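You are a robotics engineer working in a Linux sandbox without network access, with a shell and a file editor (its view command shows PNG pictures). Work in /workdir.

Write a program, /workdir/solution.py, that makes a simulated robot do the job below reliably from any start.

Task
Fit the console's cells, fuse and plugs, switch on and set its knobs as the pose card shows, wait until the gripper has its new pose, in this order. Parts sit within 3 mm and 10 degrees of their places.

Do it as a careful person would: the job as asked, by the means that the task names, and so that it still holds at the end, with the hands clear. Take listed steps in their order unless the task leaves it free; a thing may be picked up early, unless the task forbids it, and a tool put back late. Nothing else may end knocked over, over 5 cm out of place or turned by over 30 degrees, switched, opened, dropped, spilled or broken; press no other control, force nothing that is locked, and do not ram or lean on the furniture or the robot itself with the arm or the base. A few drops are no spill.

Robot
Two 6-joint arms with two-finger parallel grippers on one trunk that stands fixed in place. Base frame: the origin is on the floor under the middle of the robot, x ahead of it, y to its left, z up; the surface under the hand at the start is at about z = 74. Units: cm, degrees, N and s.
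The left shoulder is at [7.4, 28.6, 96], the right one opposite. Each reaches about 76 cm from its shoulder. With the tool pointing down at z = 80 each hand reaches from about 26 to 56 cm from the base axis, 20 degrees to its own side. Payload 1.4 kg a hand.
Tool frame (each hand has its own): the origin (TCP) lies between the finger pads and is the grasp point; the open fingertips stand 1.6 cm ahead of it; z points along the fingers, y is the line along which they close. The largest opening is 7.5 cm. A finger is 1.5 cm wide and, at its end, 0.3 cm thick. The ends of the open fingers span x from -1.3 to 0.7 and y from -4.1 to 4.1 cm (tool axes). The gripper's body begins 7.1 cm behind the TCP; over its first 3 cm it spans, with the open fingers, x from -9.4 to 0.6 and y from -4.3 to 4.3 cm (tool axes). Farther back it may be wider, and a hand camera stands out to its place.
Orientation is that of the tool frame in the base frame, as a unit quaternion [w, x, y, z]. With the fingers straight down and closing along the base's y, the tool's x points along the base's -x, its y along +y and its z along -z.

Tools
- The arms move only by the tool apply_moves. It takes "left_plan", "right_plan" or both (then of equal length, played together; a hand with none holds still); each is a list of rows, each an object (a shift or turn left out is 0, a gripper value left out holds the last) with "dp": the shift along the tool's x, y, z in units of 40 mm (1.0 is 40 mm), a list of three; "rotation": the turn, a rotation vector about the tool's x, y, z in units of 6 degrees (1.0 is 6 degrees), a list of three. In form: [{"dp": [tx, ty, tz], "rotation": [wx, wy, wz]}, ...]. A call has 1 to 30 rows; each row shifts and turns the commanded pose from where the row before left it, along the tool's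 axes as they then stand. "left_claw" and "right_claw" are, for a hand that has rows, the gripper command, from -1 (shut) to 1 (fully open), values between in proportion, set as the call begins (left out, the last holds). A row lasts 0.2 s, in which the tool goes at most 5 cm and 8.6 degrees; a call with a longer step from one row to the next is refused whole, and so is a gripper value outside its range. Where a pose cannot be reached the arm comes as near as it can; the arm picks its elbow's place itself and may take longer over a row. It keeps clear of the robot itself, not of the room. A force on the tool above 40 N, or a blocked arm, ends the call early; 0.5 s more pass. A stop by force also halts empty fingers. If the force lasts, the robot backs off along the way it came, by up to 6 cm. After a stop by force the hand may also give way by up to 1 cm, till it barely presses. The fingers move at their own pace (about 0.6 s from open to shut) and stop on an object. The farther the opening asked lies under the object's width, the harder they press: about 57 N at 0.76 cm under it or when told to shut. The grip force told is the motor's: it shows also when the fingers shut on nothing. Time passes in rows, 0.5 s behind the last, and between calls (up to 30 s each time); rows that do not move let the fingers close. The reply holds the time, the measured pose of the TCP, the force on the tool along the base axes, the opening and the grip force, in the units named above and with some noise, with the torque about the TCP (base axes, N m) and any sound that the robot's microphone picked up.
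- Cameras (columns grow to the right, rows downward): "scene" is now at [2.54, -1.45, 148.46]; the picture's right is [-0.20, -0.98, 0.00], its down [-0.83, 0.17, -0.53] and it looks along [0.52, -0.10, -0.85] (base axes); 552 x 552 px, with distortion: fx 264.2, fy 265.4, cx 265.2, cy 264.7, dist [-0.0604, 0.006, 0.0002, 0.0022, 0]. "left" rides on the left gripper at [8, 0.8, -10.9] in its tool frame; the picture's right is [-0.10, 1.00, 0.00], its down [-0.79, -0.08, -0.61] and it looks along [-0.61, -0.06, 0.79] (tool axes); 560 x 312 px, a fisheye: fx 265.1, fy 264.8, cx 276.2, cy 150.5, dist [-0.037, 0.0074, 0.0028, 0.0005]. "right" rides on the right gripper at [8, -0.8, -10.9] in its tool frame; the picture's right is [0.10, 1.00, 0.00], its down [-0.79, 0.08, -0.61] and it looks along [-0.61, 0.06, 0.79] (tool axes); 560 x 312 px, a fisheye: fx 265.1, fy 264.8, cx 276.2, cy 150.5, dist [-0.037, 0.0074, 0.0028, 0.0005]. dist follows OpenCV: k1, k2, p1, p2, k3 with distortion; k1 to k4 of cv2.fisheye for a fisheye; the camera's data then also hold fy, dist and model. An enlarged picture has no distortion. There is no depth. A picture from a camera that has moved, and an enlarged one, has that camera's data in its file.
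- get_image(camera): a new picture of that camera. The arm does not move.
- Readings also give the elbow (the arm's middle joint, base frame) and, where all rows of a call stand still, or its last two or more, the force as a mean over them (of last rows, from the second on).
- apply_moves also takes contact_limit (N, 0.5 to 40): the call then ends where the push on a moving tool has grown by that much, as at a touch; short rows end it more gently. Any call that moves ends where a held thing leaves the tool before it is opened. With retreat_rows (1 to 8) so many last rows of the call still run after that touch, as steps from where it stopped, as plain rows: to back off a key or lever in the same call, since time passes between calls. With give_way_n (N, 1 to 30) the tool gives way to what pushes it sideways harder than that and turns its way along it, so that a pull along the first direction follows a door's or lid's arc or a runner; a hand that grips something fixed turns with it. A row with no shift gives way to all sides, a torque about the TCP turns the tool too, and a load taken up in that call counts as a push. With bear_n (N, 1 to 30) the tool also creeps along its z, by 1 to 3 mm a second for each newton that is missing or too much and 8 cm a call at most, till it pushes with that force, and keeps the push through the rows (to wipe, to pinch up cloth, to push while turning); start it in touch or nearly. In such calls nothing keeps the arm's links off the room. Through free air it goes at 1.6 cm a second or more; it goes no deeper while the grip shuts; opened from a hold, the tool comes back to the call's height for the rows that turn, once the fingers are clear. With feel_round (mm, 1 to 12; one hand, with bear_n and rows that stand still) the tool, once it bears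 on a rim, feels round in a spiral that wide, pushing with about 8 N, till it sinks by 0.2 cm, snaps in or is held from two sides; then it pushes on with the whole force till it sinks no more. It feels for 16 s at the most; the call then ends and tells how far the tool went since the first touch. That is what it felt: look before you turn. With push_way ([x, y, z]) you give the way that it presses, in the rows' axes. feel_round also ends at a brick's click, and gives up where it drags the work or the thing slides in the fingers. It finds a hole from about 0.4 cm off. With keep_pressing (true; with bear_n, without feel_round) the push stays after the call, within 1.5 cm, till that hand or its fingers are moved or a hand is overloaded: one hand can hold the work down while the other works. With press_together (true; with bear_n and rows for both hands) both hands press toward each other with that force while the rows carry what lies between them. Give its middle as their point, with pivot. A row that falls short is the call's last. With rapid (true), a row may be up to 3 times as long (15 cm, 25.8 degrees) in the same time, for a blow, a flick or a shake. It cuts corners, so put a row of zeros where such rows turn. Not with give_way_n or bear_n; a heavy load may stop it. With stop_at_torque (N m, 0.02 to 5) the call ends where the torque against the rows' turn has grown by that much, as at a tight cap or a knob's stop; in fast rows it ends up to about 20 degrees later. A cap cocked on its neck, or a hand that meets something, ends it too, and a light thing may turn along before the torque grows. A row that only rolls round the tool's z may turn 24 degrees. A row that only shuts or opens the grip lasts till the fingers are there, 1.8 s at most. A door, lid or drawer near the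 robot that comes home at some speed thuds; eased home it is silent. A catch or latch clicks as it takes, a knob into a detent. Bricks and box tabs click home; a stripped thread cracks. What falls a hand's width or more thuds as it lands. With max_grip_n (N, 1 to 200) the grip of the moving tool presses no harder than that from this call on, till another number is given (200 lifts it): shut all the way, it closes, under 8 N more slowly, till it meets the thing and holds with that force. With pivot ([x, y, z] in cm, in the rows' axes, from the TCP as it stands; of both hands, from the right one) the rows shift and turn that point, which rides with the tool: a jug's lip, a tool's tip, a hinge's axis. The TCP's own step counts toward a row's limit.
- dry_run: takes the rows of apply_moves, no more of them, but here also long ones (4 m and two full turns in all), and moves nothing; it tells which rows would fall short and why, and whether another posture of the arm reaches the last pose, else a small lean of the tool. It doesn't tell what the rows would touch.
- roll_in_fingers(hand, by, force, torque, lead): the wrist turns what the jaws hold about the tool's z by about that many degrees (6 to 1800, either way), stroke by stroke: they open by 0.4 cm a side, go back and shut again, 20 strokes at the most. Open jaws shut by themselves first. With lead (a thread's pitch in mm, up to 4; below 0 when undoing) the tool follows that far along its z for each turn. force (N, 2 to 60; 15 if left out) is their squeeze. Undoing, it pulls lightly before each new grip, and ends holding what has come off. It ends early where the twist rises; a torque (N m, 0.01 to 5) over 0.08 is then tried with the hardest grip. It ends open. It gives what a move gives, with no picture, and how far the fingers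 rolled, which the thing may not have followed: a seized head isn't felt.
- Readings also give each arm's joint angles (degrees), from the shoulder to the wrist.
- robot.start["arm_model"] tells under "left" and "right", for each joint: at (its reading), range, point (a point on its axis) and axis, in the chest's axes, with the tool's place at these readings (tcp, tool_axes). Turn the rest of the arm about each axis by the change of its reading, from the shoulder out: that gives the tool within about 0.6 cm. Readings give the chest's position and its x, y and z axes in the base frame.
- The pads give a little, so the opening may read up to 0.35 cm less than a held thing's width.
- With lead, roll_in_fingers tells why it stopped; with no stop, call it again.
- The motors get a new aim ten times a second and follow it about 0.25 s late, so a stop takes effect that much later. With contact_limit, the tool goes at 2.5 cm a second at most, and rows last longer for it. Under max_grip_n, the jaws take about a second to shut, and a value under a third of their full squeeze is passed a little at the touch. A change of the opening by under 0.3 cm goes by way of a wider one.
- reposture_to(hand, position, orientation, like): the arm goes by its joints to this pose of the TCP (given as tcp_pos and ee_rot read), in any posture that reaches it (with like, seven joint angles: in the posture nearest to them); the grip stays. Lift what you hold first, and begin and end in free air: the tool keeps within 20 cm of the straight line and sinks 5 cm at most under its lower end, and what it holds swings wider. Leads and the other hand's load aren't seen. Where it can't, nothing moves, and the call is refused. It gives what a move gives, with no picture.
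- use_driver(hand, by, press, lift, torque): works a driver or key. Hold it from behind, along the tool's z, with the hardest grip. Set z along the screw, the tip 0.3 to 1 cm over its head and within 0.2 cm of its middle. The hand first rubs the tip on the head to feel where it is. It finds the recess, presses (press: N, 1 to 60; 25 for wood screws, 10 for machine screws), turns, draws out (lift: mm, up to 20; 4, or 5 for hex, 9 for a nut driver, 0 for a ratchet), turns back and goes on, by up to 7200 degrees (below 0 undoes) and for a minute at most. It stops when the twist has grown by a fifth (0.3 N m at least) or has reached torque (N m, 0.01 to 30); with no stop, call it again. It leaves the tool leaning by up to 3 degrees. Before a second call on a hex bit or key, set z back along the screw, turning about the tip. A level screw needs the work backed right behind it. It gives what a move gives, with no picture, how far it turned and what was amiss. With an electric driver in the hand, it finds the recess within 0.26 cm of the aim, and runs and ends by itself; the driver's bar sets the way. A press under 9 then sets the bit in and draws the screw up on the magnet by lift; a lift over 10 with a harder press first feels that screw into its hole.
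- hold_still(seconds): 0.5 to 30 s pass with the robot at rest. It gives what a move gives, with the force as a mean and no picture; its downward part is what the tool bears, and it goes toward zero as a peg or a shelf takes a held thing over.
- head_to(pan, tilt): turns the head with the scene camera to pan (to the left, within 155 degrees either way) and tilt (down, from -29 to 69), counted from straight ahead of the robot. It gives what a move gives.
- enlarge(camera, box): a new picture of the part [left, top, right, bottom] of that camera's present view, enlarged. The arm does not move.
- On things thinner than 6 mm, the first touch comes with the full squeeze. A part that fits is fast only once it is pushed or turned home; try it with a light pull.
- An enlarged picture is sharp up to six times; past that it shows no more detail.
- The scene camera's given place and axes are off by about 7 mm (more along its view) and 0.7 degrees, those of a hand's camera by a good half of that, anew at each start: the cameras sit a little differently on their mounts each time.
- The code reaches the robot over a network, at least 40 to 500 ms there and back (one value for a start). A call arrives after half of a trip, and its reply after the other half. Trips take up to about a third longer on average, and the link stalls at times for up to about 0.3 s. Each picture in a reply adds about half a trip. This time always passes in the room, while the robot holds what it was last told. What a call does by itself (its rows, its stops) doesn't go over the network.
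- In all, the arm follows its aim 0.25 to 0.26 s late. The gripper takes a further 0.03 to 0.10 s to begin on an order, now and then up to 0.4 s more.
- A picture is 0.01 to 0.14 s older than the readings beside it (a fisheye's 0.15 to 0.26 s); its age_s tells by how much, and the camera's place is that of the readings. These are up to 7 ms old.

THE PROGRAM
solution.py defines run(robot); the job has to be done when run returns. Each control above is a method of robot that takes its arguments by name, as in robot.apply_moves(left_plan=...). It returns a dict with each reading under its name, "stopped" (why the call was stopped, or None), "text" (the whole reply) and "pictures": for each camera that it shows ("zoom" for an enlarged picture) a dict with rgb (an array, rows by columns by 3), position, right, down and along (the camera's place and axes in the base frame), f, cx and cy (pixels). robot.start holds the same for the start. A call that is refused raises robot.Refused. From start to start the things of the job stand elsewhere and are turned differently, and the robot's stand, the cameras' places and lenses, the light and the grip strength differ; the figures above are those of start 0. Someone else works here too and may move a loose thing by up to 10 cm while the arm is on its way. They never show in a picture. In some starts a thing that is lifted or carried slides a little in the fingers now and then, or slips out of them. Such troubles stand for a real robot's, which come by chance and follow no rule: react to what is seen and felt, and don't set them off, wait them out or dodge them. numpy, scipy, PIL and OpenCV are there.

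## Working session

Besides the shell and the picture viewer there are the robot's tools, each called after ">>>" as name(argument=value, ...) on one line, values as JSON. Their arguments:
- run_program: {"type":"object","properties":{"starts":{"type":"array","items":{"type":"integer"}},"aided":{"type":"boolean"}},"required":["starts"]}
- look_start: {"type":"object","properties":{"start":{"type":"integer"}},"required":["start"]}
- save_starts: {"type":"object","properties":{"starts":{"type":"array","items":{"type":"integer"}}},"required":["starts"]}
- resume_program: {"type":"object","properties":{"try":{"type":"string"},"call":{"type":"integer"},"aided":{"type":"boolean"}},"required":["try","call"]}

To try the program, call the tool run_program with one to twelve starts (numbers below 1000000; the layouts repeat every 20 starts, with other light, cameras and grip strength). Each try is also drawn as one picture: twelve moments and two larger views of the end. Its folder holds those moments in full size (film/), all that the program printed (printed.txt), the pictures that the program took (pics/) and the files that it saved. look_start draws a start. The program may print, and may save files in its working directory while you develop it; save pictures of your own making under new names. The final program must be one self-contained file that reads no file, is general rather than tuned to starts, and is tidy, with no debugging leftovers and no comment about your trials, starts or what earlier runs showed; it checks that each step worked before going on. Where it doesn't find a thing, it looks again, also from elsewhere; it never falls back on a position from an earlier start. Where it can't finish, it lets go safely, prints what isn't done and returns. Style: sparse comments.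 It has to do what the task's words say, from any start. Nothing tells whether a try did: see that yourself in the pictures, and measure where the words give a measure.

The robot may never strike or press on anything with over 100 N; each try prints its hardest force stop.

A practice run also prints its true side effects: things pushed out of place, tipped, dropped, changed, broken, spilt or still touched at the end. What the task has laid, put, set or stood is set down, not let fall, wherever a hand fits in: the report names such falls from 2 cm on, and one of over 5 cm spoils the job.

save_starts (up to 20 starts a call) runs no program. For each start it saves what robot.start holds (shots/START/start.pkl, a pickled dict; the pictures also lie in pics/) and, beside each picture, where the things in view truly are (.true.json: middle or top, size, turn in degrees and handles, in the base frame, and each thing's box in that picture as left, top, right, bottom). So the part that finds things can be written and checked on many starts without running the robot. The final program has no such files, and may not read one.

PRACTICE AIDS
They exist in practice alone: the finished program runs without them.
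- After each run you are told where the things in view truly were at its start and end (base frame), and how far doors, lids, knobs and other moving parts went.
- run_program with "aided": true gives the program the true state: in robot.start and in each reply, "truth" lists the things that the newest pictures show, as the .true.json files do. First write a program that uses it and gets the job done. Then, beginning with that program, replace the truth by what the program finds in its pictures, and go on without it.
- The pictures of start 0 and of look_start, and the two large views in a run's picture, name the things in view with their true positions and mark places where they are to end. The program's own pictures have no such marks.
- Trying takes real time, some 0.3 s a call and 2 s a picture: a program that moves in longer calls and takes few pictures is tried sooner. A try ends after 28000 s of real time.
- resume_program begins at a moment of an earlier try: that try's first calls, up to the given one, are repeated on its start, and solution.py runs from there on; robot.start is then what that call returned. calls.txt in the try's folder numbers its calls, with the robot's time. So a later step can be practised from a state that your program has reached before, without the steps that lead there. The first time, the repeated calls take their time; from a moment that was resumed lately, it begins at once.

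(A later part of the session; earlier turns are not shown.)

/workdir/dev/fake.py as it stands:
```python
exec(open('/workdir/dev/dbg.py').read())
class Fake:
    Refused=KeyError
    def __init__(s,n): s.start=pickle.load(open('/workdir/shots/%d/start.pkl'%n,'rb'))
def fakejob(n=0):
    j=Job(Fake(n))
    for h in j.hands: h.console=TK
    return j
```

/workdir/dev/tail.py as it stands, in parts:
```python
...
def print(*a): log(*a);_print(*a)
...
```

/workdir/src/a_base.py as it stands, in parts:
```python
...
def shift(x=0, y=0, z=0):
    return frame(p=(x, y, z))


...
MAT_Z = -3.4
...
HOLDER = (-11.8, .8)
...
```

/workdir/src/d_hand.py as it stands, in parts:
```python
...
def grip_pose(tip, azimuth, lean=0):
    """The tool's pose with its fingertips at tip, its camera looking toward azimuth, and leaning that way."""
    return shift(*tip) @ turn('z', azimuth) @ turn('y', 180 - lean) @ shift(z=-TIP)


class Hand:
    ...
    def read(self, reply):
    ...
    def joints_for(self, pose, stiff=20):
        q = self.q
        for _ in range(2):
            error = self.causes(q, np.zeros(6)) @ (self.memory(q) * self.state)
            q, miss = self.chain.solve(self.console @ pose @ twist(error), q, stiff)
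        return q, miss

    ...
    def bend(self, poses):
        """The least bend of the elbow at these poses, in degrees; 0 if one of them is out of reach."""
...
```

>>> run_program(starts=[55,56,57,58,59,60,61,62,63,64,65,66])

```text
start 55: the program ran to its end; ended at 735 s after 572 calls; force stops 0; side effects: none; picture: runs/026_start55/film.png
truly, at the start (base frame, cm): console cell middle [39.3, -26.6, 76.0], turned -135.0 degrees; console cell middle [36.1, -23.4, 76.0], turned 45.0 degrees; console cell middle [32.9, -20.2, 76.0], turned -135.0 degrees; console cell middle [29.8, -17.0, 76.0], turned -135.0 degrees; console fuse middle [60.1, 10.6, 75.9], turned -135.0 degrees; red servo plug middle [53.1, -17.3, 76.4], turned -135.0 degrees; yellow servo plug middle [47.2, -23.3, 76.4], turned -135.0 degrees; green servo plug middle [56.1, -14.4, 76.4], turned -135.0 degrees; blue servo plug middle [50.1, -20.3, 76.4], turned -135.0 degrees; trainer arm middle [77.9, 5.5, 77.9], turned 45.0 degrees; console switch middle [38.0, -12.1, 78.7], turned to -12.0 degrees (shut -12.0, open 12.0); claw dial middle [41.9, -8.4, 79.4], turned to 54.0 degrees (shut 0.0, open 270.0); roll dial middle [46.2, -4.2, 79.4], turned to 135.0 degrees (shut 0.0, open 270.0); lift dial middle [50.4, 0.1, 79.4], turned to 0.0 degrees (shut 0.0, open 270.0); blue wiping cloth middle [34.4, -46.8, 75.4], its own corners [[35.5, -63.6, 74.1], [49.1, -50.3, 74.1], [32.1, -31.7, 74.1], [20.5, -42.4, 74.1]], 45% lying open; servo console middle [49.1, -6.0, 77.3], turned -135.0 degrees
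truly, at the end (base frame, cm): console cell middle [45.2, -17.6, 79.2], turned -135.0 degrees; console cell middle [42.9, -15.3, 79.2], turned -135.0 degrees; console cell middle [47.7, -10.5, 79.2], turned -135.0 degrees; console cell middle [50.0, -12.8, 79.2], turned -135.0 degrees; console fuse middle [58.0, 1.8, 79.3], turned -135.0 degrees; red servo plug middle [61.0, -0.7, 79.8], turned -135.0 degrees; yellow servo plug middle [58.6, -3.1, 79.8], turned -135.0 degrees; green servo plug middle [56.2, -5.5, 79.8], turned -135.0 degrees; blue servo plug middle [53.8, -7.9, 79.8], turned -134.0 degrees; trainer arm middle [77.9, 5.5, 77.9], turned 45.0 degrees; blue wiping cloth middle [34.4, -46.8, 75.4], its own corners [[35.5, -63.6, 74.1], [49.1, -50.3, 74.1], [32.1, -31.7, 74.1], [20.5, -42.4, 74.1]], 45% lying open; console switch middle [38.0, -12.1, 78.7], turned to 12.0 degrees (shut -12.0, open 12.0); claw dial middle [41.9, -8.4, 79.4], turned to 189.0 degrees (shut 0.0, open 270.0); pan dial middle [54.7, 4.3, 79.4], turned to 160.9 degrees (shut 0.0, open 270.0); lift dial middle [50.4, 0.1, 79.4], turned to 136.6 degrees (shut 0.0, open 270.0); roll dial middle [46.2, -4.2, 79.4], turned to 214.9 degrees (shut 0.0, open 270.0)
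truly, parts that move: console switch turns from -12 (shut) to 12 (open) degrees: -12 at the start, -12 to 12 on the way, 12 at the end; claw dial turns from 0 (shut) to 270 (open) degrees: 54 at the start, 54 to 189 on the way, 189 at the end; roll dial turns from 0 (shut) to 270 (open) degrees: 135 at the start, 135 to 215 on the way, 214.9 at the end; lift dial turns from 0 (shut) to 270 (open) degrees: 0 at the start, 0 to 136.6 on the way, 136.6 at the end; pan dial turns from 0 (shut) to 270 (open) degrees: 54 at the start, 53.7 to 160.9 on the way, 160.9 at the end; trainer turntable turns from -68 (shut) to 68 (open) degrees: 40.5 at the start, 40.5 to 40.5 on the way, 40.5 at the end
Done.

start 56: the program ran to its end; ended at 688 s after 602 calls; force stops 0; side effects: none; picture: runs/026_start56/film.png
truly, at the start (base frame, cm): console cell middle [39.3, -26.6, 76.0], turned -135.0 degrees; console cell middle [36.1, -23.4, 76.0], turned 45.0 degrees; console cell middle [32.9, -20.2, 76.0], turned -135.0 degrees; console cell middle [29.8, -17.0, 76.0], turned -135.0 degrees; console fuse middle [60.1, 10.6, 75.9], turned -135.0 degrees; red servo plug middle [53.1, -17.3, 76.4], turned -135.0 degrees; yellow servo plug middle [47.2, -23.3, 76.4], turned -135.0 degrees; green servo plug middle [56.1, -14.4, 76.4], turned -135.0 degrees; blue servo plug middle [50.1, -20.3, 76.4], turned -135.0 degrees; trainer arm middle [77.9, 5.5, 77.9], turned 45.0 degrees; claw dial middle [41.9, -8.4, 79.4], turned to 54.0 degrees (shut 0.0, open 270.0); console switch middle [38.0, -12.1, 78.7], turned to -12.0 degrees (shut -12.0, open 12.0); roll dial middle [46.2, -4.2, 79.4], turned to 135.0 degrees (shut 0.0, open 270.0); lift dial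 middle [50.4, 0.1, 79.4], turned to 0.0 degrees (shut 0.0, open 270.0); servo console middle [49.1, -6.0, 77.3], turned -135.0 degrees; blue wiping cloth middle [34.4, -46.8, 75.4], its own corners [[35.5, -63.6, 74.1], [49.1, -50.3, 74.1], [32.1, -31.7, 74.1], [20.5, -42.4, 74.1]], 45% lying open
truly, at the end (base frame, cm): console cell middle [45.2, -17.6, 79.2], turned -135.0 degrees; console cell middle [42.9, -15.3, 79.2], turned -135.0 degrees; console cell middle [47.7, -10.5, 79.2], turned -135.0 degrees; console cell middle [50.0, -12.8, 79.2], turned -135.0 degrees; console fuse middle [58.0, 1.9, 79.3], turned -135.0 degrees; red servo plug middle [61.0, -0.6, 79.8], turned -135.0 degrees; yellow servo plug middle [58.6, -3.0, 79.8], turned -135.0 degrees; green servo plug middle [56.2, -5.4, 79.8], turned -135.0 degrees; blue servo plug middle [53.8, -7.8, 79.8], turned -134.0 degrees; trainer arm middle [77.9, 5.5, 77.9], turned 45.0 degrees; blue wiping cloth middle [34.4, -46.8, 75.4], its own corners [[35.5, -63.6, 74.1], [49.1, -50.3, 74.1], [32.1, -31.7, 74.1], [20.5, -42.4, 74.1]], 45% lying open; console switch middle [38.0, -12.1, 78.7], turned to 12.0 degrees (shut -12.0, open 12.0); claw dial middle [41.9, -8.4, 79.4], turned to 188.0 degrees (shut 0.0, open 270.0); pan dial middle [54.7, 4.3, 79.4], turned to 160.9 degrees (shut 0.0, open 270.0); lift dial middle [50.4, 0.1, 79.4], turned to 135.5 degrees (shut 0.0, open 270.0); roll dial middle [46.2, -4.2, 79.4], turned to 215.0 degrees (shut 0.0, open 270.0)
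truly, parts that move: claw dial turns from 0 (shut) to 270 (open) degrees: 54 at the start, 54 to 188 on the way, 188 at the end; console switch turns from -12 (shut) to 12 (open) degrees: -12 at the start, -12 to 12 on the way, 12 at the end; roll dial turns from 0 (shut) to 270 (open) degrees: 135 at the start, 135 to 215 on the way, 215 at the end; lift dial turns from 0 (shut) to 270 (open) degrees: 0 at the start, 0 to 135.5 on the way, 135.5 at the end; pan dial turns from 0 (shut) to 270 (open) degrees: 54 at the start, 53.9 to 160.9 on the way, 160.9 at the end
Done.

start 57: the program ran to its end; ended at 785 s after 562 calls; force stops 0; side effects: none; picture: runs/026_start57/film.png
truly, at the start (base frame, cm): console cell middle [39.3, -26.6, 76.0], turned -135.0 degrees; console cell middle [36.1, -23.4, 76.0], turned 45.0 degrees; console cell middle [32.9, -20.2, 76.0], turned -135.0 degrees; console cell middle [29.8, -17.0, 76.0], turned -135.0 degrees; console fuse middle [60.1, 10.6, 75.9], turned -135.0 degrees; red servo plug middle [53.1, -17.3, 76.4], turned -135.0 degrees; yellow servo plug middle [47.2, -23.3, 76.4], turned -135.0 degrees; green servo plug middle [56.1, -14.4, 76.4], turned -135.0 degrees; blue servo plug middle [50.1, -20.3, 76.4], turned -135.0 degrees; trainer arm middle [77.9, 5.5, 77.9], turned 45.0 degrees; claw dial middle [41.9, -8.4, 79.4], turned to 54.0 degrees (shut 0.0, open 270.0); console switch middle [38.0, -12.1, 78.7], turned to -12.0 degrees (shut -12.0, open 12.0); roll dial middle [46.2, -4.2, 79.4], turned to 135.0 degrees (shut 0.0, open 270.0); lift dial middle [50.4, 0.1, 79.4], turned to 0.0 degrees (shut 0.0, open 270.0); servo console middle [49.1, -6.0, 77.3], turned -135.0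 degrees; pan dial middle [54.7, 4.3, 79.4], turned to 54.0 degrees (shut 0.0, open 270.0)
truly, at the end (base frame, cm): console cell middle [45.2, -17.6, 79.2], turned -135.0 degrees; console cell middle [42.9, -15.3, 79.2], turned -135.0 degrees; console cell middle [47.7, -10.5, 79.2], turned -135.0 degrees; console cell middle [50.0, -12.8, 79.2], turned -135.0 degrees; console fuse middle [58.0, 1.8, 79.3], turned -135.0 degrees; red servo plug middle [61.0, -0.7, 79.8], turned -135.0 degrees; yellow servo plug middle [58.6, -3.1, 79.8], turned -136.0 degrees; green servo plug middle [56.2, -5.5, 79.8], turned -135.0 degrees; blue servo plug middle [53.8, -7.9, 79.8], turned -135.0 degrees; trainer arm middle [77.9, 5.5, 77.9], turned 45.0 degrees; blue wiping cloth middle [34.4, -46.8, 75.4], its own corners [[35.5, -63.6, 74.1], [49.1, -50.3, 74.1], [32.1, -31.7, 74.1], [20.5, -42.4, 74.1]], 45% lying open; console switch middle [38.0, -12.1, 78.7], turned to 12.0 degrees (shut -12.0, open 12.0); claw dial middle [41.9, -8.4, 79.4], turned to 188.1 degrees (shut 0.0, open 270.0); pan dial middle [54.7, 4.3, 79.4], turned to 160.6 degrees (shut 0.0, open 270.0); lift dial middle [50.4, 0.1, 79.4], turned to 134.3 degrees (shut 0.0, open 270.0); roll dial middle [46.2, -4.2, 79.4], turned to 216.0 degrees (shut 0.0, open 270.0)
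truly, parts that move: claw dial turns from 0 (shut) to 270 (open) degrees: 54 at the start, 53.6 to 188.1 on the way, 188.1 at the end; console switch turns from -12 (shut) to 12 (open) degrees: -12 at the start, -12 to 12 on the way, 12 at the end; roll dial turns from 0 (shut) to 270 (open) degrees: 135 at the start, 135 to 216.1 on the way, 216 at the end; lift dial turns from 0 (shut) to 270 (open) degrees: 0 at the start, 0 to 134.4 on the way, 134.3 at the end; pan dial turns from 0 (shut) to 270 (open) degrees: 54 at the start, 53.7 to 160.6 on the way, 160.6 at the end
Done.

start 58: the program ran to its end; ended at 619 s after 572 calls; force stops 0; side effects: none; picture: runs/026_start58/film.png
truly, at the start (base frame, cm): console cell middle [39.3, -26.6, 76.0], turned -135.0 degrees; console cell middle [36.1, -23.4, 76.0], turned 45.0 degrees; console cell middle [32.9, -20.2, 76.0], turned -135.0 degrees; console cell middle [29.8, -17.0, 76.0], turned -135.0 degrees; console fuse middle [60.1, 10.6, 75.9], turned -135.0 degrees; red servo plug middle [53.1, -17.3, 76.4], turned -135.0 degrees; yellow servo plug middle [47.2, -23.3, 76.4], turned -135.0 degrees; green servo plug middle [56.1, -14.4, 76.4], turned -135.0 degrees; blue servo plug middle [50.1, -20.3, 76.4], turned -135.0 degrees; trainer arm middle [77.9, 5.5, 77.9], turned 45.0 degrees; console switch middle [38.0, -12.1, 78.7], turned to -12.0 degrees (shut -12.0, open 12.0); claw dial middle [41.9, -8.4, 79.4], turned to 54.0 degrees (shut 0.0, open 270.0); roll dial middle [46.2, -4.2, 79.4], turned to 135.0 degrees (shut 0.0, open 270.0); lift dial middle [50.4, 0.1, 79.4], turned to 0.0 degrees (shut 0.0, open 270.0); blue wiping cloth middle [34.4, -46.8, 75.4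], its own corners [[35.5, -63.6, 74.1], [49.1, -50.3, 74.1], [32.1, -31.7, 74.1], [20.5, -42.4, 74.1]], 45% lying open; servo console middle [49.1, -6.0, 77.3], turned -135.0 degrees
truly, at the end (base frame, cm): console cell middle [45.2, -17.6, 79.2], turned -135.0 degrees; console cell middle [42.8, -15.3, 79.2], turned -135.0 degrees; console cell middle [47.7, -10.5, 79.2], turned -135.0 degrees; console cell middle [50.0, -12.8, 79.2], turned -135.0 degrees; console fuse middle [58.0, 1.9, 79.3], turned -135.0 degrees; red servo plug middle [61.0, -0.7, 79.8], turned -135.0 degrees; yellow servo plug middle [58.6, -3.1, 79.8], turned -135.0 degrees; green servo plug middle [56.2, -5.4, 79.8], turned -135.0 degrees; blue servo plug middle [53.8, -7.9, 79.8], turned -135.0 degrees; trainer arm middle [77.9, 5.5, 77.9], turned 45.0 degrees; blue wiping cloth middle [34.4, -46.8, 75.4], its own corners [[35.5, -63.6, 74.1], [49.1, -50.3, 74.1], [32.1, -31.7, 74.1], [20.5, -42.4, 74.1]], 45% lying open; console switch middle [38.0, -12.1, 78.7], turned to 12.0 degrees (shut -12.0, open 12.0); claw dial middle [41.9, -8.4, 79.4], turned to 188.4 degrees (shut 0.0, open 270.0); pan dial middle [54.7, 4.3, 79.4], turned to 160.6 degrees (shut 0.0, open 270.0); lift dial middle [50.4, 0.1, 79.4], turned to 135.8 degrees (shut 0.0, open 270.0); roll dial middle [46.2, -4.2, 79.4], turned to 215.6 degrees (shut 0.0, open 270.0)
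truly, parts that move: console switch turns from -12 (shut) to 12 (open) degrees: -12 at the start, -12 to 12 on the way, 12 at the end; claw dial turns from 0 (shut) to 270 (open) degrees: 54 at the start, 53.9 to 188.5 on the way, 188.4 at the end; roll dial turns from 0 (shut) to 270 (open) degrees: 135 at the start, 135 to 215.7 on the way, 215.6 at the end; lift dial turns from 0 (shut) to 270 (open) degrees: 0 at the start, 0 to 135.8 on the way, 135.8 at the end; pan dial turns from 0 (shut) to 270 (open) degrees: 54 at the start, 54 to 160.7 on the way, 160.6 at the end
Done.

start 59: the program ran to its end; ended at 608 s after 568 calls; force stops 0; side effects: none; picture: runs/026_start59/film.png
truly, at the start (base frame, cm): console cell middle [39.3, -26.6, 76.0], turned -135.0 degrees; console cell middle [36.1, -23.4, 76.0], turned 45.0 degrees; console cell middle [32.9, -20.2, 76.0], turned -135.0 degrees; console cell middle [29.8, -17.0, 76.0], turned -135.0 degrees; console fuse middle [60.1, 10.6, 75.9], turned -135.0 degrees; red servo plug middle [53.1, -17.3, 76.4], turned -135.0 degrees; yellow servo plug middle [47.2, -23.3, 76.4], turned -135.0 degrees; green servo plug middle [56.1, -14.4, 76.4], turned -135.0 degrees; blue servo plug middle [50.1, -20.3, 76.4], turned -135.0 degrees; trainer arm middle [77.9, 5.5, 77.9], turned 45.0 degrees; claw dial middle [41.9, -8.4, 79.4], turned to 54.0 degrees (shut 0.0, open 270.0); console switch middle [38.0, -12.1, 78.7], turned to -12.0 degrees (shut -12.0, open 12.0); roll dial middle [46.2, -4.2, 79.4], turned to 135.0 degrees (shut 0.0, open 270.0); lift dial middle [50.4, 0.1, 79.4], turned to 0.0 degrees (shut 0.0, open 270.0); blue wiping cloth middle [34.4, -46.8, 75.4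], its own corners [[35.5, -63.6, 74.1], [49.1, -50.3, 74.1], [32.1, -31.7, 74.1], [20.5, -42.4, 74.1]], 45% lying open; servo console middle [49.1, -6.0, 77.3], turned -135.0 degrees
truly, at the end (base frame, cm): console cell middle [45.2, -17.6, 79.2], turned -135.0 degrees; console cell middle [42.8, -15.3, 79.2], turned -135.0 degrees; console cell middle [47.6, -10.5, 79.2], turned -135.0 degrees; console cell middle [50.0, -12.8, 79.2], turned -135.0 degrees; console fuse middle [58.0, 1.9, 79.3], turned -135.0 degrees; red servo plug middle [61.0, -0.7, 79.8], turned -135.0 degrees; yellow servo plug middle [58.6, -3.1, 79.8], turned -135.0 degrees; green servo plug middle [56.2, -5.5, 79.8], turned -135.0 degrees; blue servo plug middle [53.8, -7.9, 79.8], turned -135.0 degrees; trainer arm middle [77.9, 5.5, 77.9], turned 45.0 degrees; blue wiping cloth middle [34.4, -46.8, 75.4], its own corners [[35.5, -63.6, 74.1], [49.1, -50.3, 74.1], [32.1, -31.7, 74.1], [20.5, -42.4, 74.1]], 45% lying open; console switch middle [38.0, -12.1, 78.7], turned to 12.0 degrees (shut -12.0, open 12.0); claw dial middle [41.9, -8.4, 79.4], turned to 187.8 degrees (shut 0.0, open 270.0); pan dial middle [54.7, 4.3, 79.4], turned to 160.8 degrees (shut 0.0, open 270.0); lift dial middle [50.4, 0.1, 79.4], turned to 135.1 degrees (shut 0.0, open 270.0); roll dial middle [46.2, -4.2, 79.4], turned to 215.1 degrees (shut 0.0, open 270.0)
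truly, parts that move: claw dial turns from 0 (shut) to 270 (open) degrees: 54 at the start, 53.3 to 187.8 on the way, 187.8 at the end; console switch turns from -12 (shut) to 12 (open) degrees: -12 at the start, -12 to 12 on the way, 12 at the end; roll dial turns from 0 (shut) to 270 (open) degrees: 135 at the start, 135 to 215.1 on the way, 215.1 at the end; lift dial turns from 0 (shut) to 270 (open) degrees: 0 at the start, 0 to 135.2 on the way, 135.1 at the end; pan dial turns from 0 (shut) to 270 (open) degrees: 54 at the start, 53.1 to 160.8 on the way, 160.8 at the end
Done.

start 60: the program ran to its end; ended at 722 s after 594 calls; force stops 0; side effects: none; picture: runs/026_start60/film.png
truly, at the start (base frame, cm): console cell middle [39.3, -26.6, 76.0], turned -135.0 degrees; console cell middle [36.1, -23.4, 76.0], turned 45.0 degrees; console cell middle [32.9, -20.2, 76.0], turned -135.0 degrees; console cell middle [29.8, -17.0, 76.0], turned -135.0 degrees; console fuse middle [60.1, 10.6, 75.9], turned -135.0 degrees; red servo plug middle [53.1, -17.3, 76.4], turned -135.0 degrees; yellow servo plug middle [47.2, -23.3, 76.4], turned -135.0 degrees; green servo plug middle [56.1, -14.4, 76.4], turned -135.0 degrees; blue servo plug middle [50.1, -20.3, 76.4], turned -135.0 degrees; trainer arm middle [77.9, 5.5, 77.9], turned 45.0 degrees; console switch middle [38.0, -12.1, 78.7], turned to -12.0 degrees (shut -12.0, open 12.0); claw dial middle [41.9, -8.4, 79.4], turned to 54.0 degrees (shut 0.0, open 270.0); roll dial middle [46.2, -4.2, 79.4], turned to 135.0 degrees (shut 0.0, open 270.0); lift dial middle [50.4, 0.1, 79.4], turned to 0.0 degrees (shut 0.0, open 270.0); blue wiping cloth middle [34.4, -46.8,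 75.4], its own corners [[35.5, -63.6, 74.1], [49.1, -50.3, 74.1], [32.1, -31.7, 74.1], [20.5, -42.4, 74.1]], 45% lying open; servo console middle [49.1, -6.0, 77.3], turned -135.0 degrees
truly, at the end (base frame, cm): console cell middle [45.2, -17.6, 79.2], turned -135.0 degrees; console cell middle [42.9, -15.3, 79.2], turned -135.0 degrees; console cell middle [47.7, -10.5, 79.2], turned -135.0 degrees; console cell middle [50.0, -12.8, 79.2], turned -135.0 degrees; console fuse middle [58.0, 1.8, 79.3], turned -135.0 degrees; red servo plug middle [61.0, -0.6, 79.8], turned -135.0 degrees; yellow servo plug middle [58.6, -3.1, 79.8], turned -135.0 degrees; green servo plug middle [56.2, -5.4, 79.8], turned -135.0 degrees; blue servo plug middle [53.8, -7.8, 79.8], turned -134.0 degrees; trainer arm middle [77.9, 5.5, 77.9], turned 45.0 degrees; blue wiping cloth middle [34.4, -46.8, 75.4], its own corners [[35.5, -63.6, 74.1], [49.1, -50.3, 74.1], [32.1, -31.7, 74.1], [20.5, -42.4, 74.1]], 45% lying open; console switch middle [38.0, -12.1, 78.7], turned to 12.0 degrees (shut -12.0, open 12.0); claw dial middle [41.9, -8.4, 79.4], turned to 187.9 degrees (shut 0.0, open 270.0); pan dial middle [54.7, 4.3, 79.4], turned to 159.8 degrees (shut 0.0, open 270.0); lift dial middle [50.4, 0.1, 79.4], turned to 138.2 degrees (shut 0.0, open 270.0); roll dial middle [46.2, -4.2, 79.4], turned to 213.8 degrees (shut 0.0, open 270.0)
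truly, parts that move: console switch turns from -12 (shut) to 12 (open) degrees: -12 at the start, -12 to 12 on the way, 12 at the end; claw dial turns from 0 (shut) to 270 (open) degrees: 54 at the start, 53.5 to 188 on the way, 187.9 at the end; roll dial turns from 0 (shut) to 270 (open) degrees: 135 at the start, 135 to 213.8 on the way, 213.8 at the end; lift dial turns from 0 (shut) to 270 (open) degrees: 0 at the start, 0 to 138.2 on the way, 138.2 at the end; pan dial turns from 0 (shut) to 270 (open) degrees: 54 at the start, 54 to 159.8 on the way, 159.8 at the end; trainer turntable turns from -68 (shut) to 68 (open) degrees: 40.5 at the start, 40.5 to 40.5 on the way, 40.5 at the end
Done.

start 61: the program ran to its end; ended at 692 s after 594 calls; force stops 0; side effects: none; picture: runs/026_start61/film.png
truly, at the start (base frame, cm): console cell middle [39.3, -26.6, 76.0], turned -135.0 degrees; console cell middle [36.1, -23.4, 76.0], turned 45.0 degrees; console cell middle [32.9, -20.2, 76.0], turned -135.0 degrees; console cell middle [29.8, -17.0, 76.0], turned -135.0 degrees; red servo plug middle [53.1, -17.3, 76.4], turned -135.0 degrees; yellow servo plug middle [47.2, -23.3, 76.4], turned -135.0 degrees; green servo plug middle [56.1, -14.4, 76.4], turned -135.0 degrees; blue servo plug middle [50.1, -20.3, 76.4], turned -135.0 degrees; trainer arm middle [77.9, 5.5, 77.9], turned 45.0 degrees; console switch middle [38.0, -12.1, 78.7], turned to -12.0 degrees (shut -12.0, open 12.0); claw dial middle [41.9, -8.4, 79.4], turned to 54.0 degrees (shut 0.0, open 270.0); roll dial middle [46.2, -4.2, 79.4], turned to 135.0 degrees (shut 0.0, open 270.0); lift dial middle [50.4, 0.1, 79.4], turned to 0.0 degrees (shut 0.0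, open 270.0); servo console middle [49.1, -6.0, 77.3], turned -135.0 degrees; blue wiping cloth middle [34.4, -46.8, 75.4], its own corners [[35.5, -63.6, 74.1], [49.1, -50.3, 74.1], [32.1, -31.7, 74.1], [20.5, -42.4, 74.1]], 45% lying open; pan dial middle [54.7, 4.3, 79.4], turned to 54.0 degrees (shut 0.0, open 270.0)
truly, at the end (base frame, cm): console cell middle [45.2, -17.6, 79.2], turned -135.0 degrees; console cell middle [42.9, -15.3, 79.2], turned -135.0 degrees; console cell middle [47.7, -10.5, 79.2], turned -135.0 degrees; console cell middle [50.0, -12.8, 79.2], turned -135.0 degrees; console fuse middle [58.0, 1.8, 79.3], turned -135.0 degrees; red servo plug middle [61.0, -0.6, 79.8], turned -136.0 degrees; yellow servo plug middle [58.6, -3.0, 79.8], turned -135.0 degrees; green servo plug middle [56.2, -5.4, 79.8], turned -135.0 degrees; blue servo plug middle [53.8, -7.8, 79.8], turned -135.0 degrees; trainer arm middle [77.9, 5.5, 77.9], turned 45.0 degrees; blue wiping cloth middle [34.4, -46.8, 75.4], its own corners [[35.5, -63.6, 74.1], [49.1, -50.3, 74.1], [32.1, -31.7, 74.1], [20.5, -42.4, 74.1]], 45% lying open; console switch middle [38.0, -12.1, 78.7], turned to 12.0 degrees (shut -12.0, open 12.0); claw dial middle [41.9, -8.4, 79.4], turned to 189.2 degrees (shut 0.0, open 270.0); pan dial middle [54.7, 4.3, 79.4], turned to 161.0 degrees (shut 0.0, open 270.0); lift dial middle [50.4, 0.1, 79.4], turned to 134.4 degrees (shut 0.0, open 270.0); roll dial middle [46.2, -4.2, 79.4], turned to 215.0 degrees (shut 0.0, open 270.0)
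truly, parts that move: console switch turns from -12 (shut) to 12 (open) degrees: -12 at the start, -12 to 12 on the way, 12 at the end; claw dial turns from 0 (shut) to 270 (open) degrees: 54 at the start, 54 to 189.2 on the way, 189.2 at the end; roll dial turns from 0 (shut) to 270 (open) degrees: 135 at the start, 135 to 215.1 on the way, 215 at the end; lift dial turns from 0 (shut) to 270 (open) degrees: 0 at the start, 0 to 134.4 on the way, 134.4 at the end; pan dial turns from 0 (shut) to 270 (open) degrees: 54 at the start, 54 to 161 on the way, 161 at the end; trainer turntable turns from -68 (shut) to 68 (open) degrees: 40.5 at the start, 40.5 to 40.5 on the way, 40.5 at the end
Done.

start 62: the program ran to its end; ended at 664 s after 592 calls; force stops 0; side effects: none; picture: runs/026_start62/film.png
truly, at the start (base frame, cm): console cell middle [39.3, -26.6, 76.0], turned -135.0 degrees; console cell middle [36.1, -23.4, 76.0], turned 45.0 degrees; console cell middle [32.9, -20.2, 76.0], turned -135.0 degrees; console cell middle [29.8, -17.0, 76.0], turned -135.0 degrees; console fuse middle [60.1, 10.6, 75.9], turned -135.0 degrees; red servo plug middle [53.1, -17.3, 76.4], turned -135.0 degrees; yellow servo plug middle [47.2, -23.3, 76.4], turned -135.0 degrees; green servo plug middle [56.1, -14.4, 76.4], turned -135.0 degrees; blue servo plug middle [50.1, -20.3, 76.4], turned -135.0 degrees; trainer arm middle [77.9, 5.5, 77.9], turned 45.0 degrees; console switch middle [38.0, -12.1, 78.7], turned to -12.0 degrees (shut -12.0, open 12.0); claw dial middle [41.9, -8.4, 79.4], turned to 54.0 degrees (shut 0.0, open 270.0); roll dial middle [46.2, -4.2, 79.4], turned to 135.0 degrees (shut 0.0, open 270.0); lift dial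 middle [50.4, 0.1, 79.4], turned to 0.0 degrees (shut 0.0, open 270.0); blue wiping cloth middle [34.4, -46.8, 75.4], its own corners [[35.5, -63.6, 74.1], [49.1, -50.3, 74.1], [32.1, -31.7, 74.1], [20.5, -42.4, 74.1]], 45% lying open; servo console middle [49.1, -6.0, 77.3], turned -135.0 degrees
truly, at the end (base frame, cm): console cell middle [45.2, -17.6, 79.2], turned -135.0 degrees; console cell middle [42.8, -15.3, 79.2], turned -135.0 degrees; console cell middle [47.7, -10.5, 79.2], turned -135.0 degrees; console cell middle [50.0, -12.8, 79.2], turned -135.0 degrees; console fuse middle [58.0, 1.9, 79.3], turned -135.0 degrees; red servo plug middle [61.0, -0.7, 79.8], turned -135.0 degrees; yellow servo plug middle [58.6, -3.1, 79.8], turned -135.0 degrees; green servo plug middle [56.2, -5.5, 79.8], turned -135.0 degrees; blue servo plug middle [53.8, -7.9, 79.8], turned -135.0 degrees; trainer arm middle [77.9, 5.5, 77.9], turned 45.0 degrees; blue wiping cloth middle [34.4, -46.8, 75.4], its own corners [[35.5, -63.6, 74.1], [49.1, -50.3, 74.1], [32.1, -31.7, 74.1], [20.5, -42.4, 74.1]], 45% lying open; console switch middle [38.0, -12.1, 78.7], turned to 12.0 degrees (shut -12.0, open 12.0); claw dial middle [41.9, -8.4, 79.4], turned to 188.9 degrees (shut 0.0, open 270.0); pan dial middle [54.7, 4.3, 79.4], turned to 160.1 degrees (shut 0.0, open 270.0); lift dial middle [50.4, 0.1, 79.4], turned to 133.7 degrees (shut 0.0, open 270.0); roll dial middle [46.2, -4.2, 79.4], turned to 214.2 degrees (shut 0.0, open 270.0)
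truly, parts that move: console switch turns from -12 (shut) to 12 (open) degrees: -12 at the start, -12 to 12 on the way, 12 at the end; claw dial turns from 0 (shut) to 270 (open) degrees: 54 at the start, 54 to 188.9 on the way, 188.9 at the end; roll dial turns from 0 (shut) to 270 (open) degrees: 135 at the start, 135 to 214.2 on the way, 214.2 at the end; lift dial turns from 0 (shut) to 270 (open) degrees: 0 at the start, 0 to 133.7 on the way, 133.7 at the end; pan dial turns from 0 (shut) to 270 (open) degrees: 54 at the start, 54 to 160.1 on the way, 160.1 at the end
Done.

start 63: the program ran to its end; ended at 737 s after 550 calls; force stops 0; side effects: none; picture: runs/026_start63/film.png
truly, at the start (base frame, cm): console cell middle [39.3, -26.6, 76.0], turned -135.0 degrees; console cell middle [36.1, -23.4, 76.0], turned 45.0 degrees; console cell middle [32.9, -20.2, 76.0], turned -135.0 degrees; console cell middle [29.8, -17.0, 76.0], turned -135.0 degrees; console fuse middle [60.1, 10.6, 75.9], turned -135.0 degrees; red servo plug middle [53.1, -17.3, 76.4], turned -135.0 degrees; yellow servo plug middle [47.2, -23.3, 76.4], turned -135.0 degrees; green servo plug middle [56.1, -14.4, 76.4], turned -135.0 degrees; blue servo plug middle [50.1, -20.3, 76.4], turned -135.0 degrees; trainer arm middle [77.9, 5.5, 77.9], turned 45.0 degrees; console switch middle [38.0, -12.1, 78.7], turned to -12.0 degrees (shut -12.0, open 12.0); claw dial middle [41.9, -8.4, 79.4], turned to 54.0 degrees (shut 0.0, open 270.0); blue wiping cloth middle [34.4, -46.8, 75.4], its own corners [[35.5, -63.6, 74.1], [49.1, -50.3, 74.1], [32.1, -31.7, 74.1], [20.5, -42.4, 74.1]], 45% lying open; roll dial middle [46.2, -4.2, 79.4], turned to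 135.0 degrees (shut 0.0, open 270.0); lift dial middle [50.4, 0.1, 79.4], turned to 0.0 degrees (shut 0.0, open 270.0); servo console middle [49.1, -6.0, 77.3], turned -135.0 degrees
truly, at the end (base frame, cm): console cell middle [45.2, -17.6, 79.2], turned -135.0 degrees; console cell middle [42.8, -15.3, 79.2], turned -135.0 degrees; console cell middle [47.6, -10.5, 79.2], turned -135.0 degrees; console cell middle [50.0, -12.8, 79.2], turned -135.0 degrees; console fuse middle [58.0, 1.9, 79.3], turned -135.0 degrees; red servo plug middle [61.0, -0.7, 79.8], turned -135.0 degrees; yellow servo plug middle [58.6, -3.1, 79.8], turned -136.0 degrees; green servo plug middle [56.2, -5.5, 79.8], turned -135.0 degrees; blue servo plug middle [53.8, -7.9, 79.8], turned -135.0 degrees; trainer arm middle [77.9, 5.5, 77.9], turned 45.0 degrees; blue wiping cloth middle [34.4, -46.8, 75.4], its own corners [[35.5, -63.6, 74.1], [49.1, -50.3, 74.1], [32.1, -31.7, 74.1], [20.5, -42.4, 74.1]], 45% lying open; console switch middle [38.0, -12.1, 78.7], turned to 12.0 degrees (shut -12.0, open 12.0); claw dial middle [41.9, -8.4, 79.4], turned to 188.6 degrees (shut 0.0, open 270.0); pan dial middle [54.6, 4.3, 79.4], turned to 161.0 degrees (shut 0.0, open 270.0); lift dial middle [50.4, 0.1, 79.4], turned to 135.2 degrees (shut 0.0, open 270.0); roll dial middle [46.2, -4.2, 79.4], turned to 213.4 degrees (shut 0.0, open 270.0)
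truly, parts that move: console switch turns from -12 (shut) to 12 (open) degrees: -12 at the start, -12 to 12 on the way, 12 at the end; claw dial turns from 0 (shut) to 270 (open) degrees: 54 at the start, 53.6 to 188.6 on the way, 188.6 at the end; roll dial turns from 0 (shut) to 270 (open) degrees: 135 at the start, 135 to 213.6 on the way, 213.4 at the end; lift dial turns from 0 (shut) to 270 (open) degrees: 0 at the start, 0 to 135.2 on the way, 135.2 at the end; pan dial turns from 0 (shut) to 270 (open) degrees: 54 at the start, 54 to 161.1 on the way, 161 at the end
Done.

start 64: the program ran to its end; ended at 680 s after 560 calls; force stops 0; side effects: none; picture: runs/026_start64/film.png
truly, at the start (base frame, cm): console cell middle [39.3, -26.6, 76.0], turned -135.0 degrees; console cell middle [36.1, -23.4, 76.0], turned 45.0 degrees; console cell middle [32.9, -20.2, 76.0], turned -135.0 degrees; console cell middle [29.8, -17.0, 76.0], turned -135.0 degrees; console fuse middle [60.1, 10.6, 75.9], turned -135.0 degrees; red servo plug middle [53.1, -17.3, 76.4], turned -135.0 degrees; yellow servo plug middle [47.2, -23.3, 76.4], turned -135.0 degrees; green servo plug middle [56.1, -14.4, 76.4], turned -135.0 degrees; blue servo plug middle [50.1, -20.3, 76.4], turned -135.0 degrees; trainer arm middle [77.9, 5.5, 77.9], turned 45.0 degrees; console switch middle [38.0, -12.1, 78.7], turned to -12.0 degrees (shut -12.0, open 12.0); claw dial middle [41.9, -8.4, 79.4], turned to 54.0 degrees (shut 0.0, open 270.0); roll dial middle [46.2, -4.2, 79.4], turned to 135.0 degrees (shut 0.0, open 270.0); lift dial middle [50.4, 0.1, 79.4], turned to 0.0 degrees (shut 0.0, open 270.0); servo console middle [49.1, -6.0, 77.3], turned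 -135.0 degrees; pan dial middle [54.7, 4.3, 79.4], turned to 54.0 degrees (shut 0.0, open 270.0)
truly, at the end (base frame, cm): console cell middle [45.2, -17.6, 79.2], turned -135.0 degrees; console cell middle [42.8, -15.3, 79.2], turned -135.0 degrees; console cell middle [47.6, -10.5, 79.2], turned -135.0 degrees; console cell middle [50.0, -12.8, 79.2], turned -135.0 degrees; console fuse middle [57.9, 1.8, 79.3], turned -135.0 degrees; red servo plug middle [61.0, -0.6, 79.8], turned -135.0 degrees; yellow servo plug middle [58.6, -3.1, 79.8], turned -135.0 degrees; green servo plug middle [56.2, -5.5, 79.8], turned -135.0 degrees; blue servo plug middle [53.8, -7.9, 79.8], turned -135.0 degrees; trainer arm middle [77.9, 5.5, 77.9], turned 45.0 degrees; blue wiping cloth middle [34.4, -46.8, 75.4], its own corners [[35.5, -63.6, 74.1], [49.1, -50.3, 74.1], [32.1, -31.7, 74.1], [20.5, -42.4, 74.1]], 45% lying open; console switch middle [38.0, -12.1, 78.7], turned to 12.0 degrees (shut -12.0, open 12.0); claw dial middle [41.9, -8.4, 79.4], turned to 189.8 degrees (shut 0.0, open 270.0); pan dial middle [54.6, 4.3, 79.4], turned to 160.9 degrees (shut 0.0, open 270.0); lift dial middle [50.4, 0.1, 79.4], turned to 134.9 degrees (shut 0.0, open 270.0); roll dial middle [46.2, -4.2, 79.4], turned to 214.3 degrees (shut 0.0, open 270.0)
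truly, parts that move: console switch turns from -12 (shut) to 12 (open) degrees: -12 at the start, -12 to 12 on the way, 12 at the end; claw dial turns from 0 (shut) to 270 (open) degrees: 54 at the start, 54 to 189.8 on the way, 189.8 at the end; roll dial turns from 0 (shut) to 270 (open) degrees: 135 at the start, 135 to 214.3 on the way, 214.3 at the end; lift dial turns from 0 (shut) to 270 (open) degrees: 0 at the start, 0 to 134.9 on the way, 134.9 at the end; pan dial turns from 0 (shut) to 270 (open) degrees: 54 at the start, 54 to 160.9 on the way, 160.9 at the end; trainer turntable turns from -68 (shut) to 68 (open) degrees: 40.5 at the start, 40.5 to 40.5 on the way, 40.5 at the end
Done.

start 65: the program ran to its end; ended at 830 s after 566 calls; force stops 0; side effects: none; picture: runs/026_start65/film.png
truly, at the start (base frame, cm): console cell middle [39.3, -26.6, 76.0], turned -135.0 degrees; console cell middle [36.1, -23.4, 76.0], turned 45.0 degrees; console cell middle [32.9, -20.2, 76.0], turned -135.0 degrees; console cell middle [29.8, -17.0, 76.0], turned -135.0 degrees; console fuse middle [60.1, 10.6, 75.9], turned -135.0 degrees; red servo plug middle [53.1, -17.3, 76.4], turned -135.0 degrees; yellow servo plug middle [47.2, -23.3, 76.4], turned -135.0 degrees; green servo plug middle [56.1, -14.4, 76.4], turned -135.0 degrees; blue servo plug middle [50.1, -20.3, 76.4], turned -135.0 degrees; trainer arm middle [77.9, 5.5, 77.9], turned 45.0 degrees; console switch middle [38.0, -12.1, 78.7], turned to -12.0 degrees (shut -12.0, open 12.0); claw dial middle [41.9, -8.4, 79.4], turned to 54.0 degrees (shut 0.0, open 270.0); roll dial middle [46.2, -4.2, 79.4], turned to 135.0 degrees (shut 0.0, open 270.0); blue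 wiping cloth middle [34.4, -46.8, 75.4], its own corners [[35.5, -63.6, 74.1], [49.1, -50.3, 74.1], [32.1, -31.7, 74.1], [20.5, -42.4, 74.1]], 45% lying open; lift dial middle [50.4, 0.1, 79.4], turned to 0.0 degrees (shut 0.0, open 270.0); servo console middle [49.1, -6.0, 77.3], turned -135.0 degrees
truly, at the end (base frame, cm): console cell middle [45.2, -17.6, 79.2], turned -135.0 degrees; console cell middle [42.9, -15.3, 79.2], turned -135.0 degrees; console cell middle [47.7, -10.5, 79.2], turned -135.0 degrees; console cell middle [50.0, -12.8, 79.2], turned -135.0 degrees; console fuse middle [58.0, 1.8, 79.3], turned -135.0 degrees; red servo plug middle [61.0, -0.7, 79.8], turned -135.0 degrees; yellow servo plug middle [58.6, -3.1, 79.8], turned -135.0 degrees; green servo plug middle [56.2, -5.5, 79.8], turned -135.0 degrees; blue servo plug middle [53.8, -7.9, 79.8], turned -135.0 degrees; trainer arm middle [77.9, 5.5, 77.9], turned 45.0 degrees; blue wiping cloth middle [34.4, -46.8, 75.4], its own corners [[35.5, -63.6, 74.1], [49.1, -50.3, 74.1], [32.1, -31.7, 74.1], [20.5, -42.4, 74.1]], 45% lying open; console switch middle [38.0, -12.1, 78.7], turned to 12.0 degrees (shut -12.0, open 12.0); claw dial middle [41.9, -8.4, 79.4], turned to 188.5 degrees (shut 0.0, open 270.0); pan dial middle [54.7, 4.3, 79.4], turned to 160.0 degrees (shut 0.0, open 270.0); lift dial middle [50.4, 0.1, 79.4], turned to 135.7 degrees (shut 0.0, open 270.0); roll dial middle [46.2, -4.2, 79.4], turned to 214.9 degrees (shut 0.0, open 270.0)
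truly, parts that move: console switch turns from -12 (shut) to 12 (open) degrees: -12 at the start, -12 to 12 on the way, 12 at the end; claw dial turns from 0 (shut) to 270 (open) degrees: 54 at the start, 54 to 188.5 on the way, 188.5 at the end; roll dial turns from 0 (shut) to 270 (open) degrees: 135 at the start, 135 to 214.9 on the way, 214.9 at the end; lift dial turns from 0 (shut) to 270 (open) degrees: 0 at the start, 0 to 135.7 on the way, 135.7 at the end; pan dial turns from 0 (shut) to 270 (open) degrees: 54 at the start, 53.9 to 160.2 on the way, 160 at the end
Done.

start 66: the program ran to its end; ended at 588 s after 574 calls; force stops 0; side effects: none; picture: runs/026_start66/film.png
truly, at the start (base frame, cm): console cell middle [39.3, -26.6, 76.0], turned -135.0 degrees; console cell middle [36.1, -23.4, 76.0], turned 45.0 degrees; console cell middle [32.9, -20.2, 76.0], turned -135.0 degrees; console cell middle [29.8, -17.0, 76.0], turned -135.0 degrees; console fuse middle [60.1, 10.6, 75.9], turned -135.0 degrees; red servo plug middle [53.1, -17.3, 76.4], turned -135.0 degrees; yellow servo plug middle [47.2, -23.3, 76.4], turned -135.0 degrees; green servo plug middle [56.1, -14.4, 76.4], turned -135.0 degrees; blue servo plug middle [50.1, -20.3, 76.4], turned -135.0 degrees; trainer arm middle [77.9, 5.5, 77.9], turned 45.0 degrees; console switch middle [38.0, -12.1, 78.7], turned to -12.0 degrees (shut -12.0, open 12.0); claw dial middle [41.9, -8.4, 79.4], turned to 54.0 degrees (shut 0.0, open 270.0); roll dial middle [46.2, -4.2, 79.4], turned to 135.0 degrees (shut 0.0, open 270.0); lift dial middle [50.4, 0.1, 79.4], turned to 0.0 degrees (shut 0.0, open 270.0); servo console middle [49.1, -6.0, 77.3], turned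 -135.0 degrees; blue wiping cloth middle [34.4, -46.8, 75.4], its own corners [[35.5, -63.6, 74.1], [49.1, -50.3, 74.1], [32.1, -31.7, 74.1], [20.5, -42.4, 74.1]], 45% lying open
truly, at the end (base frame, cm): console cell middle [45.2, -17.6, 79.2], turned -135.0 degrees; console cell middle [42.9, -15.3, 79.2], turned -135.0 degrees; console cell middle [47.7, -10.4, 79.2], turned -135.0 degrees; console cell middle [50.0, -12.8, 79.2], turned -135.0 degrees; console fuse middle [58.0, 1.9, 79.3], turned -135.0 degrees; red servo plug middle [61.0, -0.6, 79.8], turned -135.0 degrees; yellow servo plug middle [58.6, -3.0, 79.8], turned -136.0 degrees; green servo plug middle [56.2, -5.4, 79.8], turned -135.0 degrees; blue servo plug middle [53.8, -7.9, 79.8], turned -135.0 degrees; trainer arm middle [77.9, 5.5, 77.9], turned 45.0 degrees; blue wiping cloth middle [34.4, -46.8, 75.4], its own corners [[35.5, -63.6, 74.1], [49.1, -50.3, 74.1], [32.1, -31.7, 74.1], [20.5, -42.4, 74.1]], 45% lying open; console switch middle [38.0, -12.1, 78.7], turned to 12.0 degrees (shut -12.0, open 12.0); claw dial middle [41.9, -8.4, 79.4], turned to 188.6 degrees (shut 0.0, open 270.0); pan dial middle [54.6, 4.3, 79.4], turned to 161.5 degrees (shut 0.0, open 270.0); lift dial middle [50.4, 0.1, 79.4], turned to 133.9 degrees (shut 0.0, open 270.0); roll dial middle [46.2, -4.2, 79.4], turned to 214.8 degrees (shut 0.0, open 270.0)
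truly, parts that move: console switch turns from -12 (shut) to 12 (open) degrees: -12 at the start, -12 to 12 on the way, 12 at the end; claw dial turns from 0 (shut) to 270 (open) degrees: 54 at the start, 54 to 188.6 on the way, 188.6 at the end; roll dial turns from 0 (shut) to 270 (open) degrees: 135 at the start, 135 to 214.9 on the way, 214.8 at the end; lift dial turns from 0 (shut) to 270 (open) degrees: 0 at the start, 0 to 133.9 on the way, 133.9 at the end; pan dial turns from 0 (shut) to 270 (open) degrees: 54 at the start, 53.9 to 161.5 on the way, 161.5 at the end
Done.
```

```bash
cd /workdir; ls runs/026_start55/film runs/026_start55/pics | tail -30
```

```text
585_zoom.json
585_zoom.png
587_zoom.json
587_zoom.png
594_zoom.json
594_zoom.png
596_zoom.json
596_zoom.png
598_zoom.json
598_zoom.png
600_zoom.json
600_zoom.png
602_zoom.json
602_zoom.png
604_zoom.json
604_zoom.png
606_zoom.json
606_zoom.png
613_zoom.json
613_zoom.png
616_zoom.json
616_zoom.png
617_zoom.json
617_zoom.png
619_zoom.json
619_zoom.png
621_zoom.json
621_zoom.png
623_zoom.json
623_zoom.png
```

View /workdir/runs/026_start55/film.png

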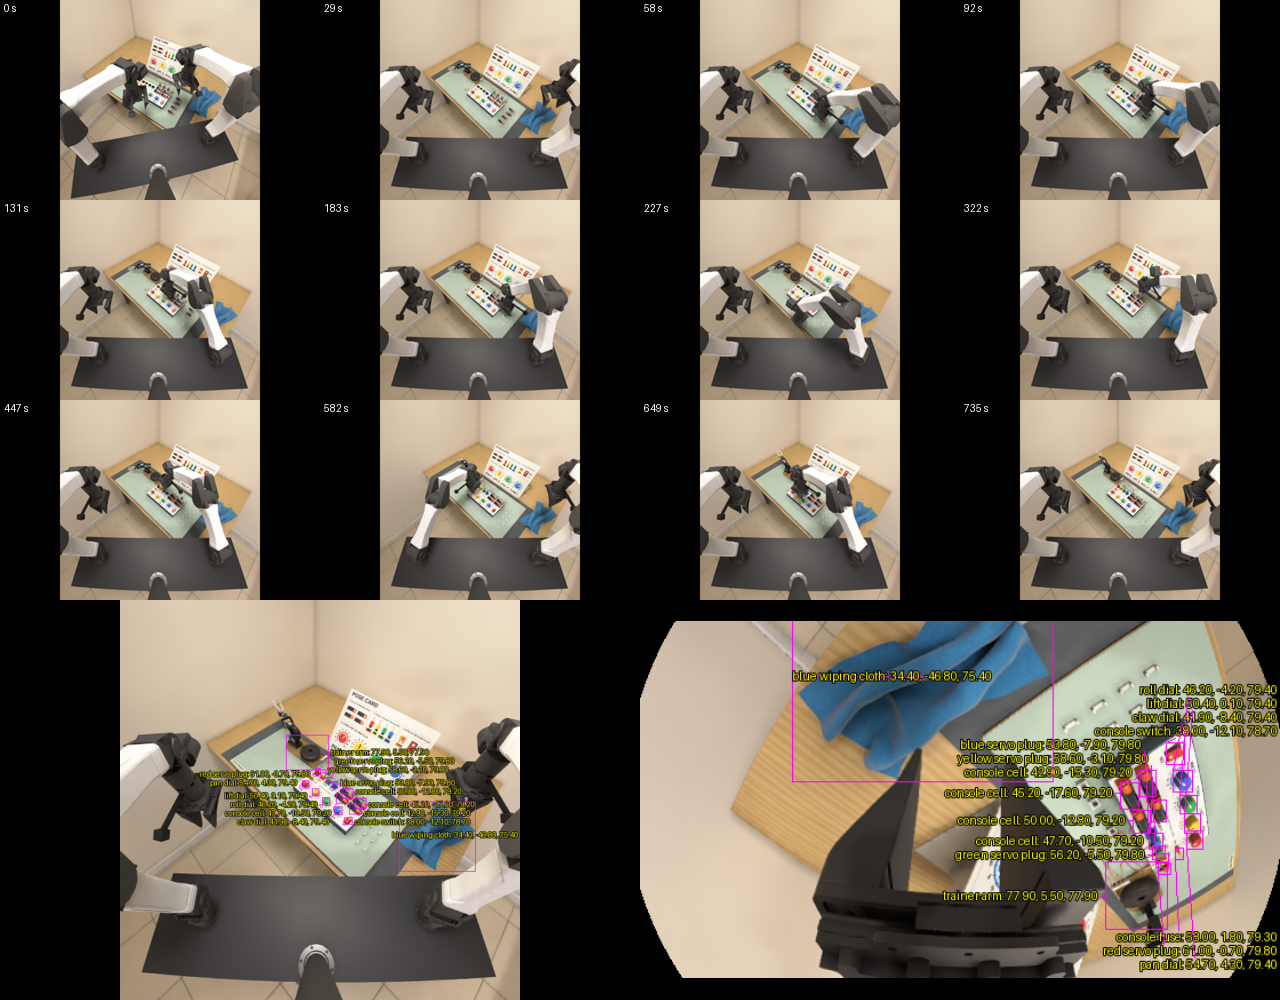

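```bash
cd /workdir && cat > /tmp/t2.py <<'E'
exec(open('/workdir/dev/fake.py').read())
j=fakejob();L,R=j.hands
print(np.degrees(L.chain.low).round(),np.degrees(L.chain.high).round())
seat=shift(*HOLDER,.1)
for lean in (33,42,45,48,51,54,57):
    g=grip_pose((0,0,1.2),90,lean)
    print(lean,round(L.bend([seat@g])),np.degrees(L.joints_for(seat@g)[0]).round())
for lean in (-33,-40):
  print('lean',lean)
  for u,v in [(-20,-12),(-14,-12.5),(-8,-12.5),(-2,-12.5),(4,-12.5),(10,-12.5),(16,-12),(-20,-6)]:
    print((u,v),[(az,round(b)) for az in range(0,360,20) for b in [L.bend([grip_pose((u,v,MAT_Z+.4),az,lean)])] if b>40])
E
python3 /tmp/t2.py
```

```text
[-145.  -85.    5.  -85.    5. -115.] [170. 115. 172.  85. 175. 115.]
33 57 [ 27.  60.  57.  31.  80. -16.]
42 76 [ 26.  52.  76.  12.  77. -15.]
45 81 [ 25.  51.  81.   5.  76. -14.]
48 85 [ 25.  50.  85.  -1.  75. -14.]
51 89 [ 25.  49.  89.  -7.  74. -13.]
54 93 [ 24.  48.  93. -13.  73. -13.]
57 96 [ 24.  48.  96. -19.  73. -12.]
lean -33
(-20, -12) [(0, 84), (20, 53), (220, 55), (240, 85)]
(-14, -12.5) [(0, 88), (20, 60), (200, 45), (220, 79), (240, 102)]
(-8, -12.5) [(0, 87), (20, 59), (200, 69), (220, 94), (340, 108)]
(-2, -12.5) [(0, 82), (20, 54), (180, 57), (200, 84), (220, 106), (340, 105)]
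(4, -12.5) [(0, 74), (20, 42), (180, 71), (200, 95), (340, 98)]
(10, -12.5) [(0, 62), (160, 51), (180, 80), (200, 103), (320, 109), (340, 88)]
(16, -12) [(160, 55), (180, 84), (200, 106), (320, 97), (340, 73)]
(-20, -6) [(0, 56), (240, 68)]
lean -40
(-20, -12) [(0, 86), (20, 49), (220, 51), (240, 87)]
(-14, -12.5) [(0, 88), (20, 54), (220, 78), (240, 104)]
(-8, -12.5) [(0, 85), (20, 52), (200, 65), (220, 94), (340, 110)]
(-2, -12.5) [(0, 79), (20, 43), (180, 47), (200, 82), (220, 107), (340, 105)]
(4, -12.5) [(0, 70), (180, 65), (200, 94), (220, 117), (340, 98)]
(10, -12.5) [(0, 55), (180, 77), (200, 103), (320, 111), (340, 86)]
(16, -12) [(160, 46), (180, 82), (200, 107), (320, 98), (340, 69)]
(-20, -6) [(0, 58), (240, 71)]
```

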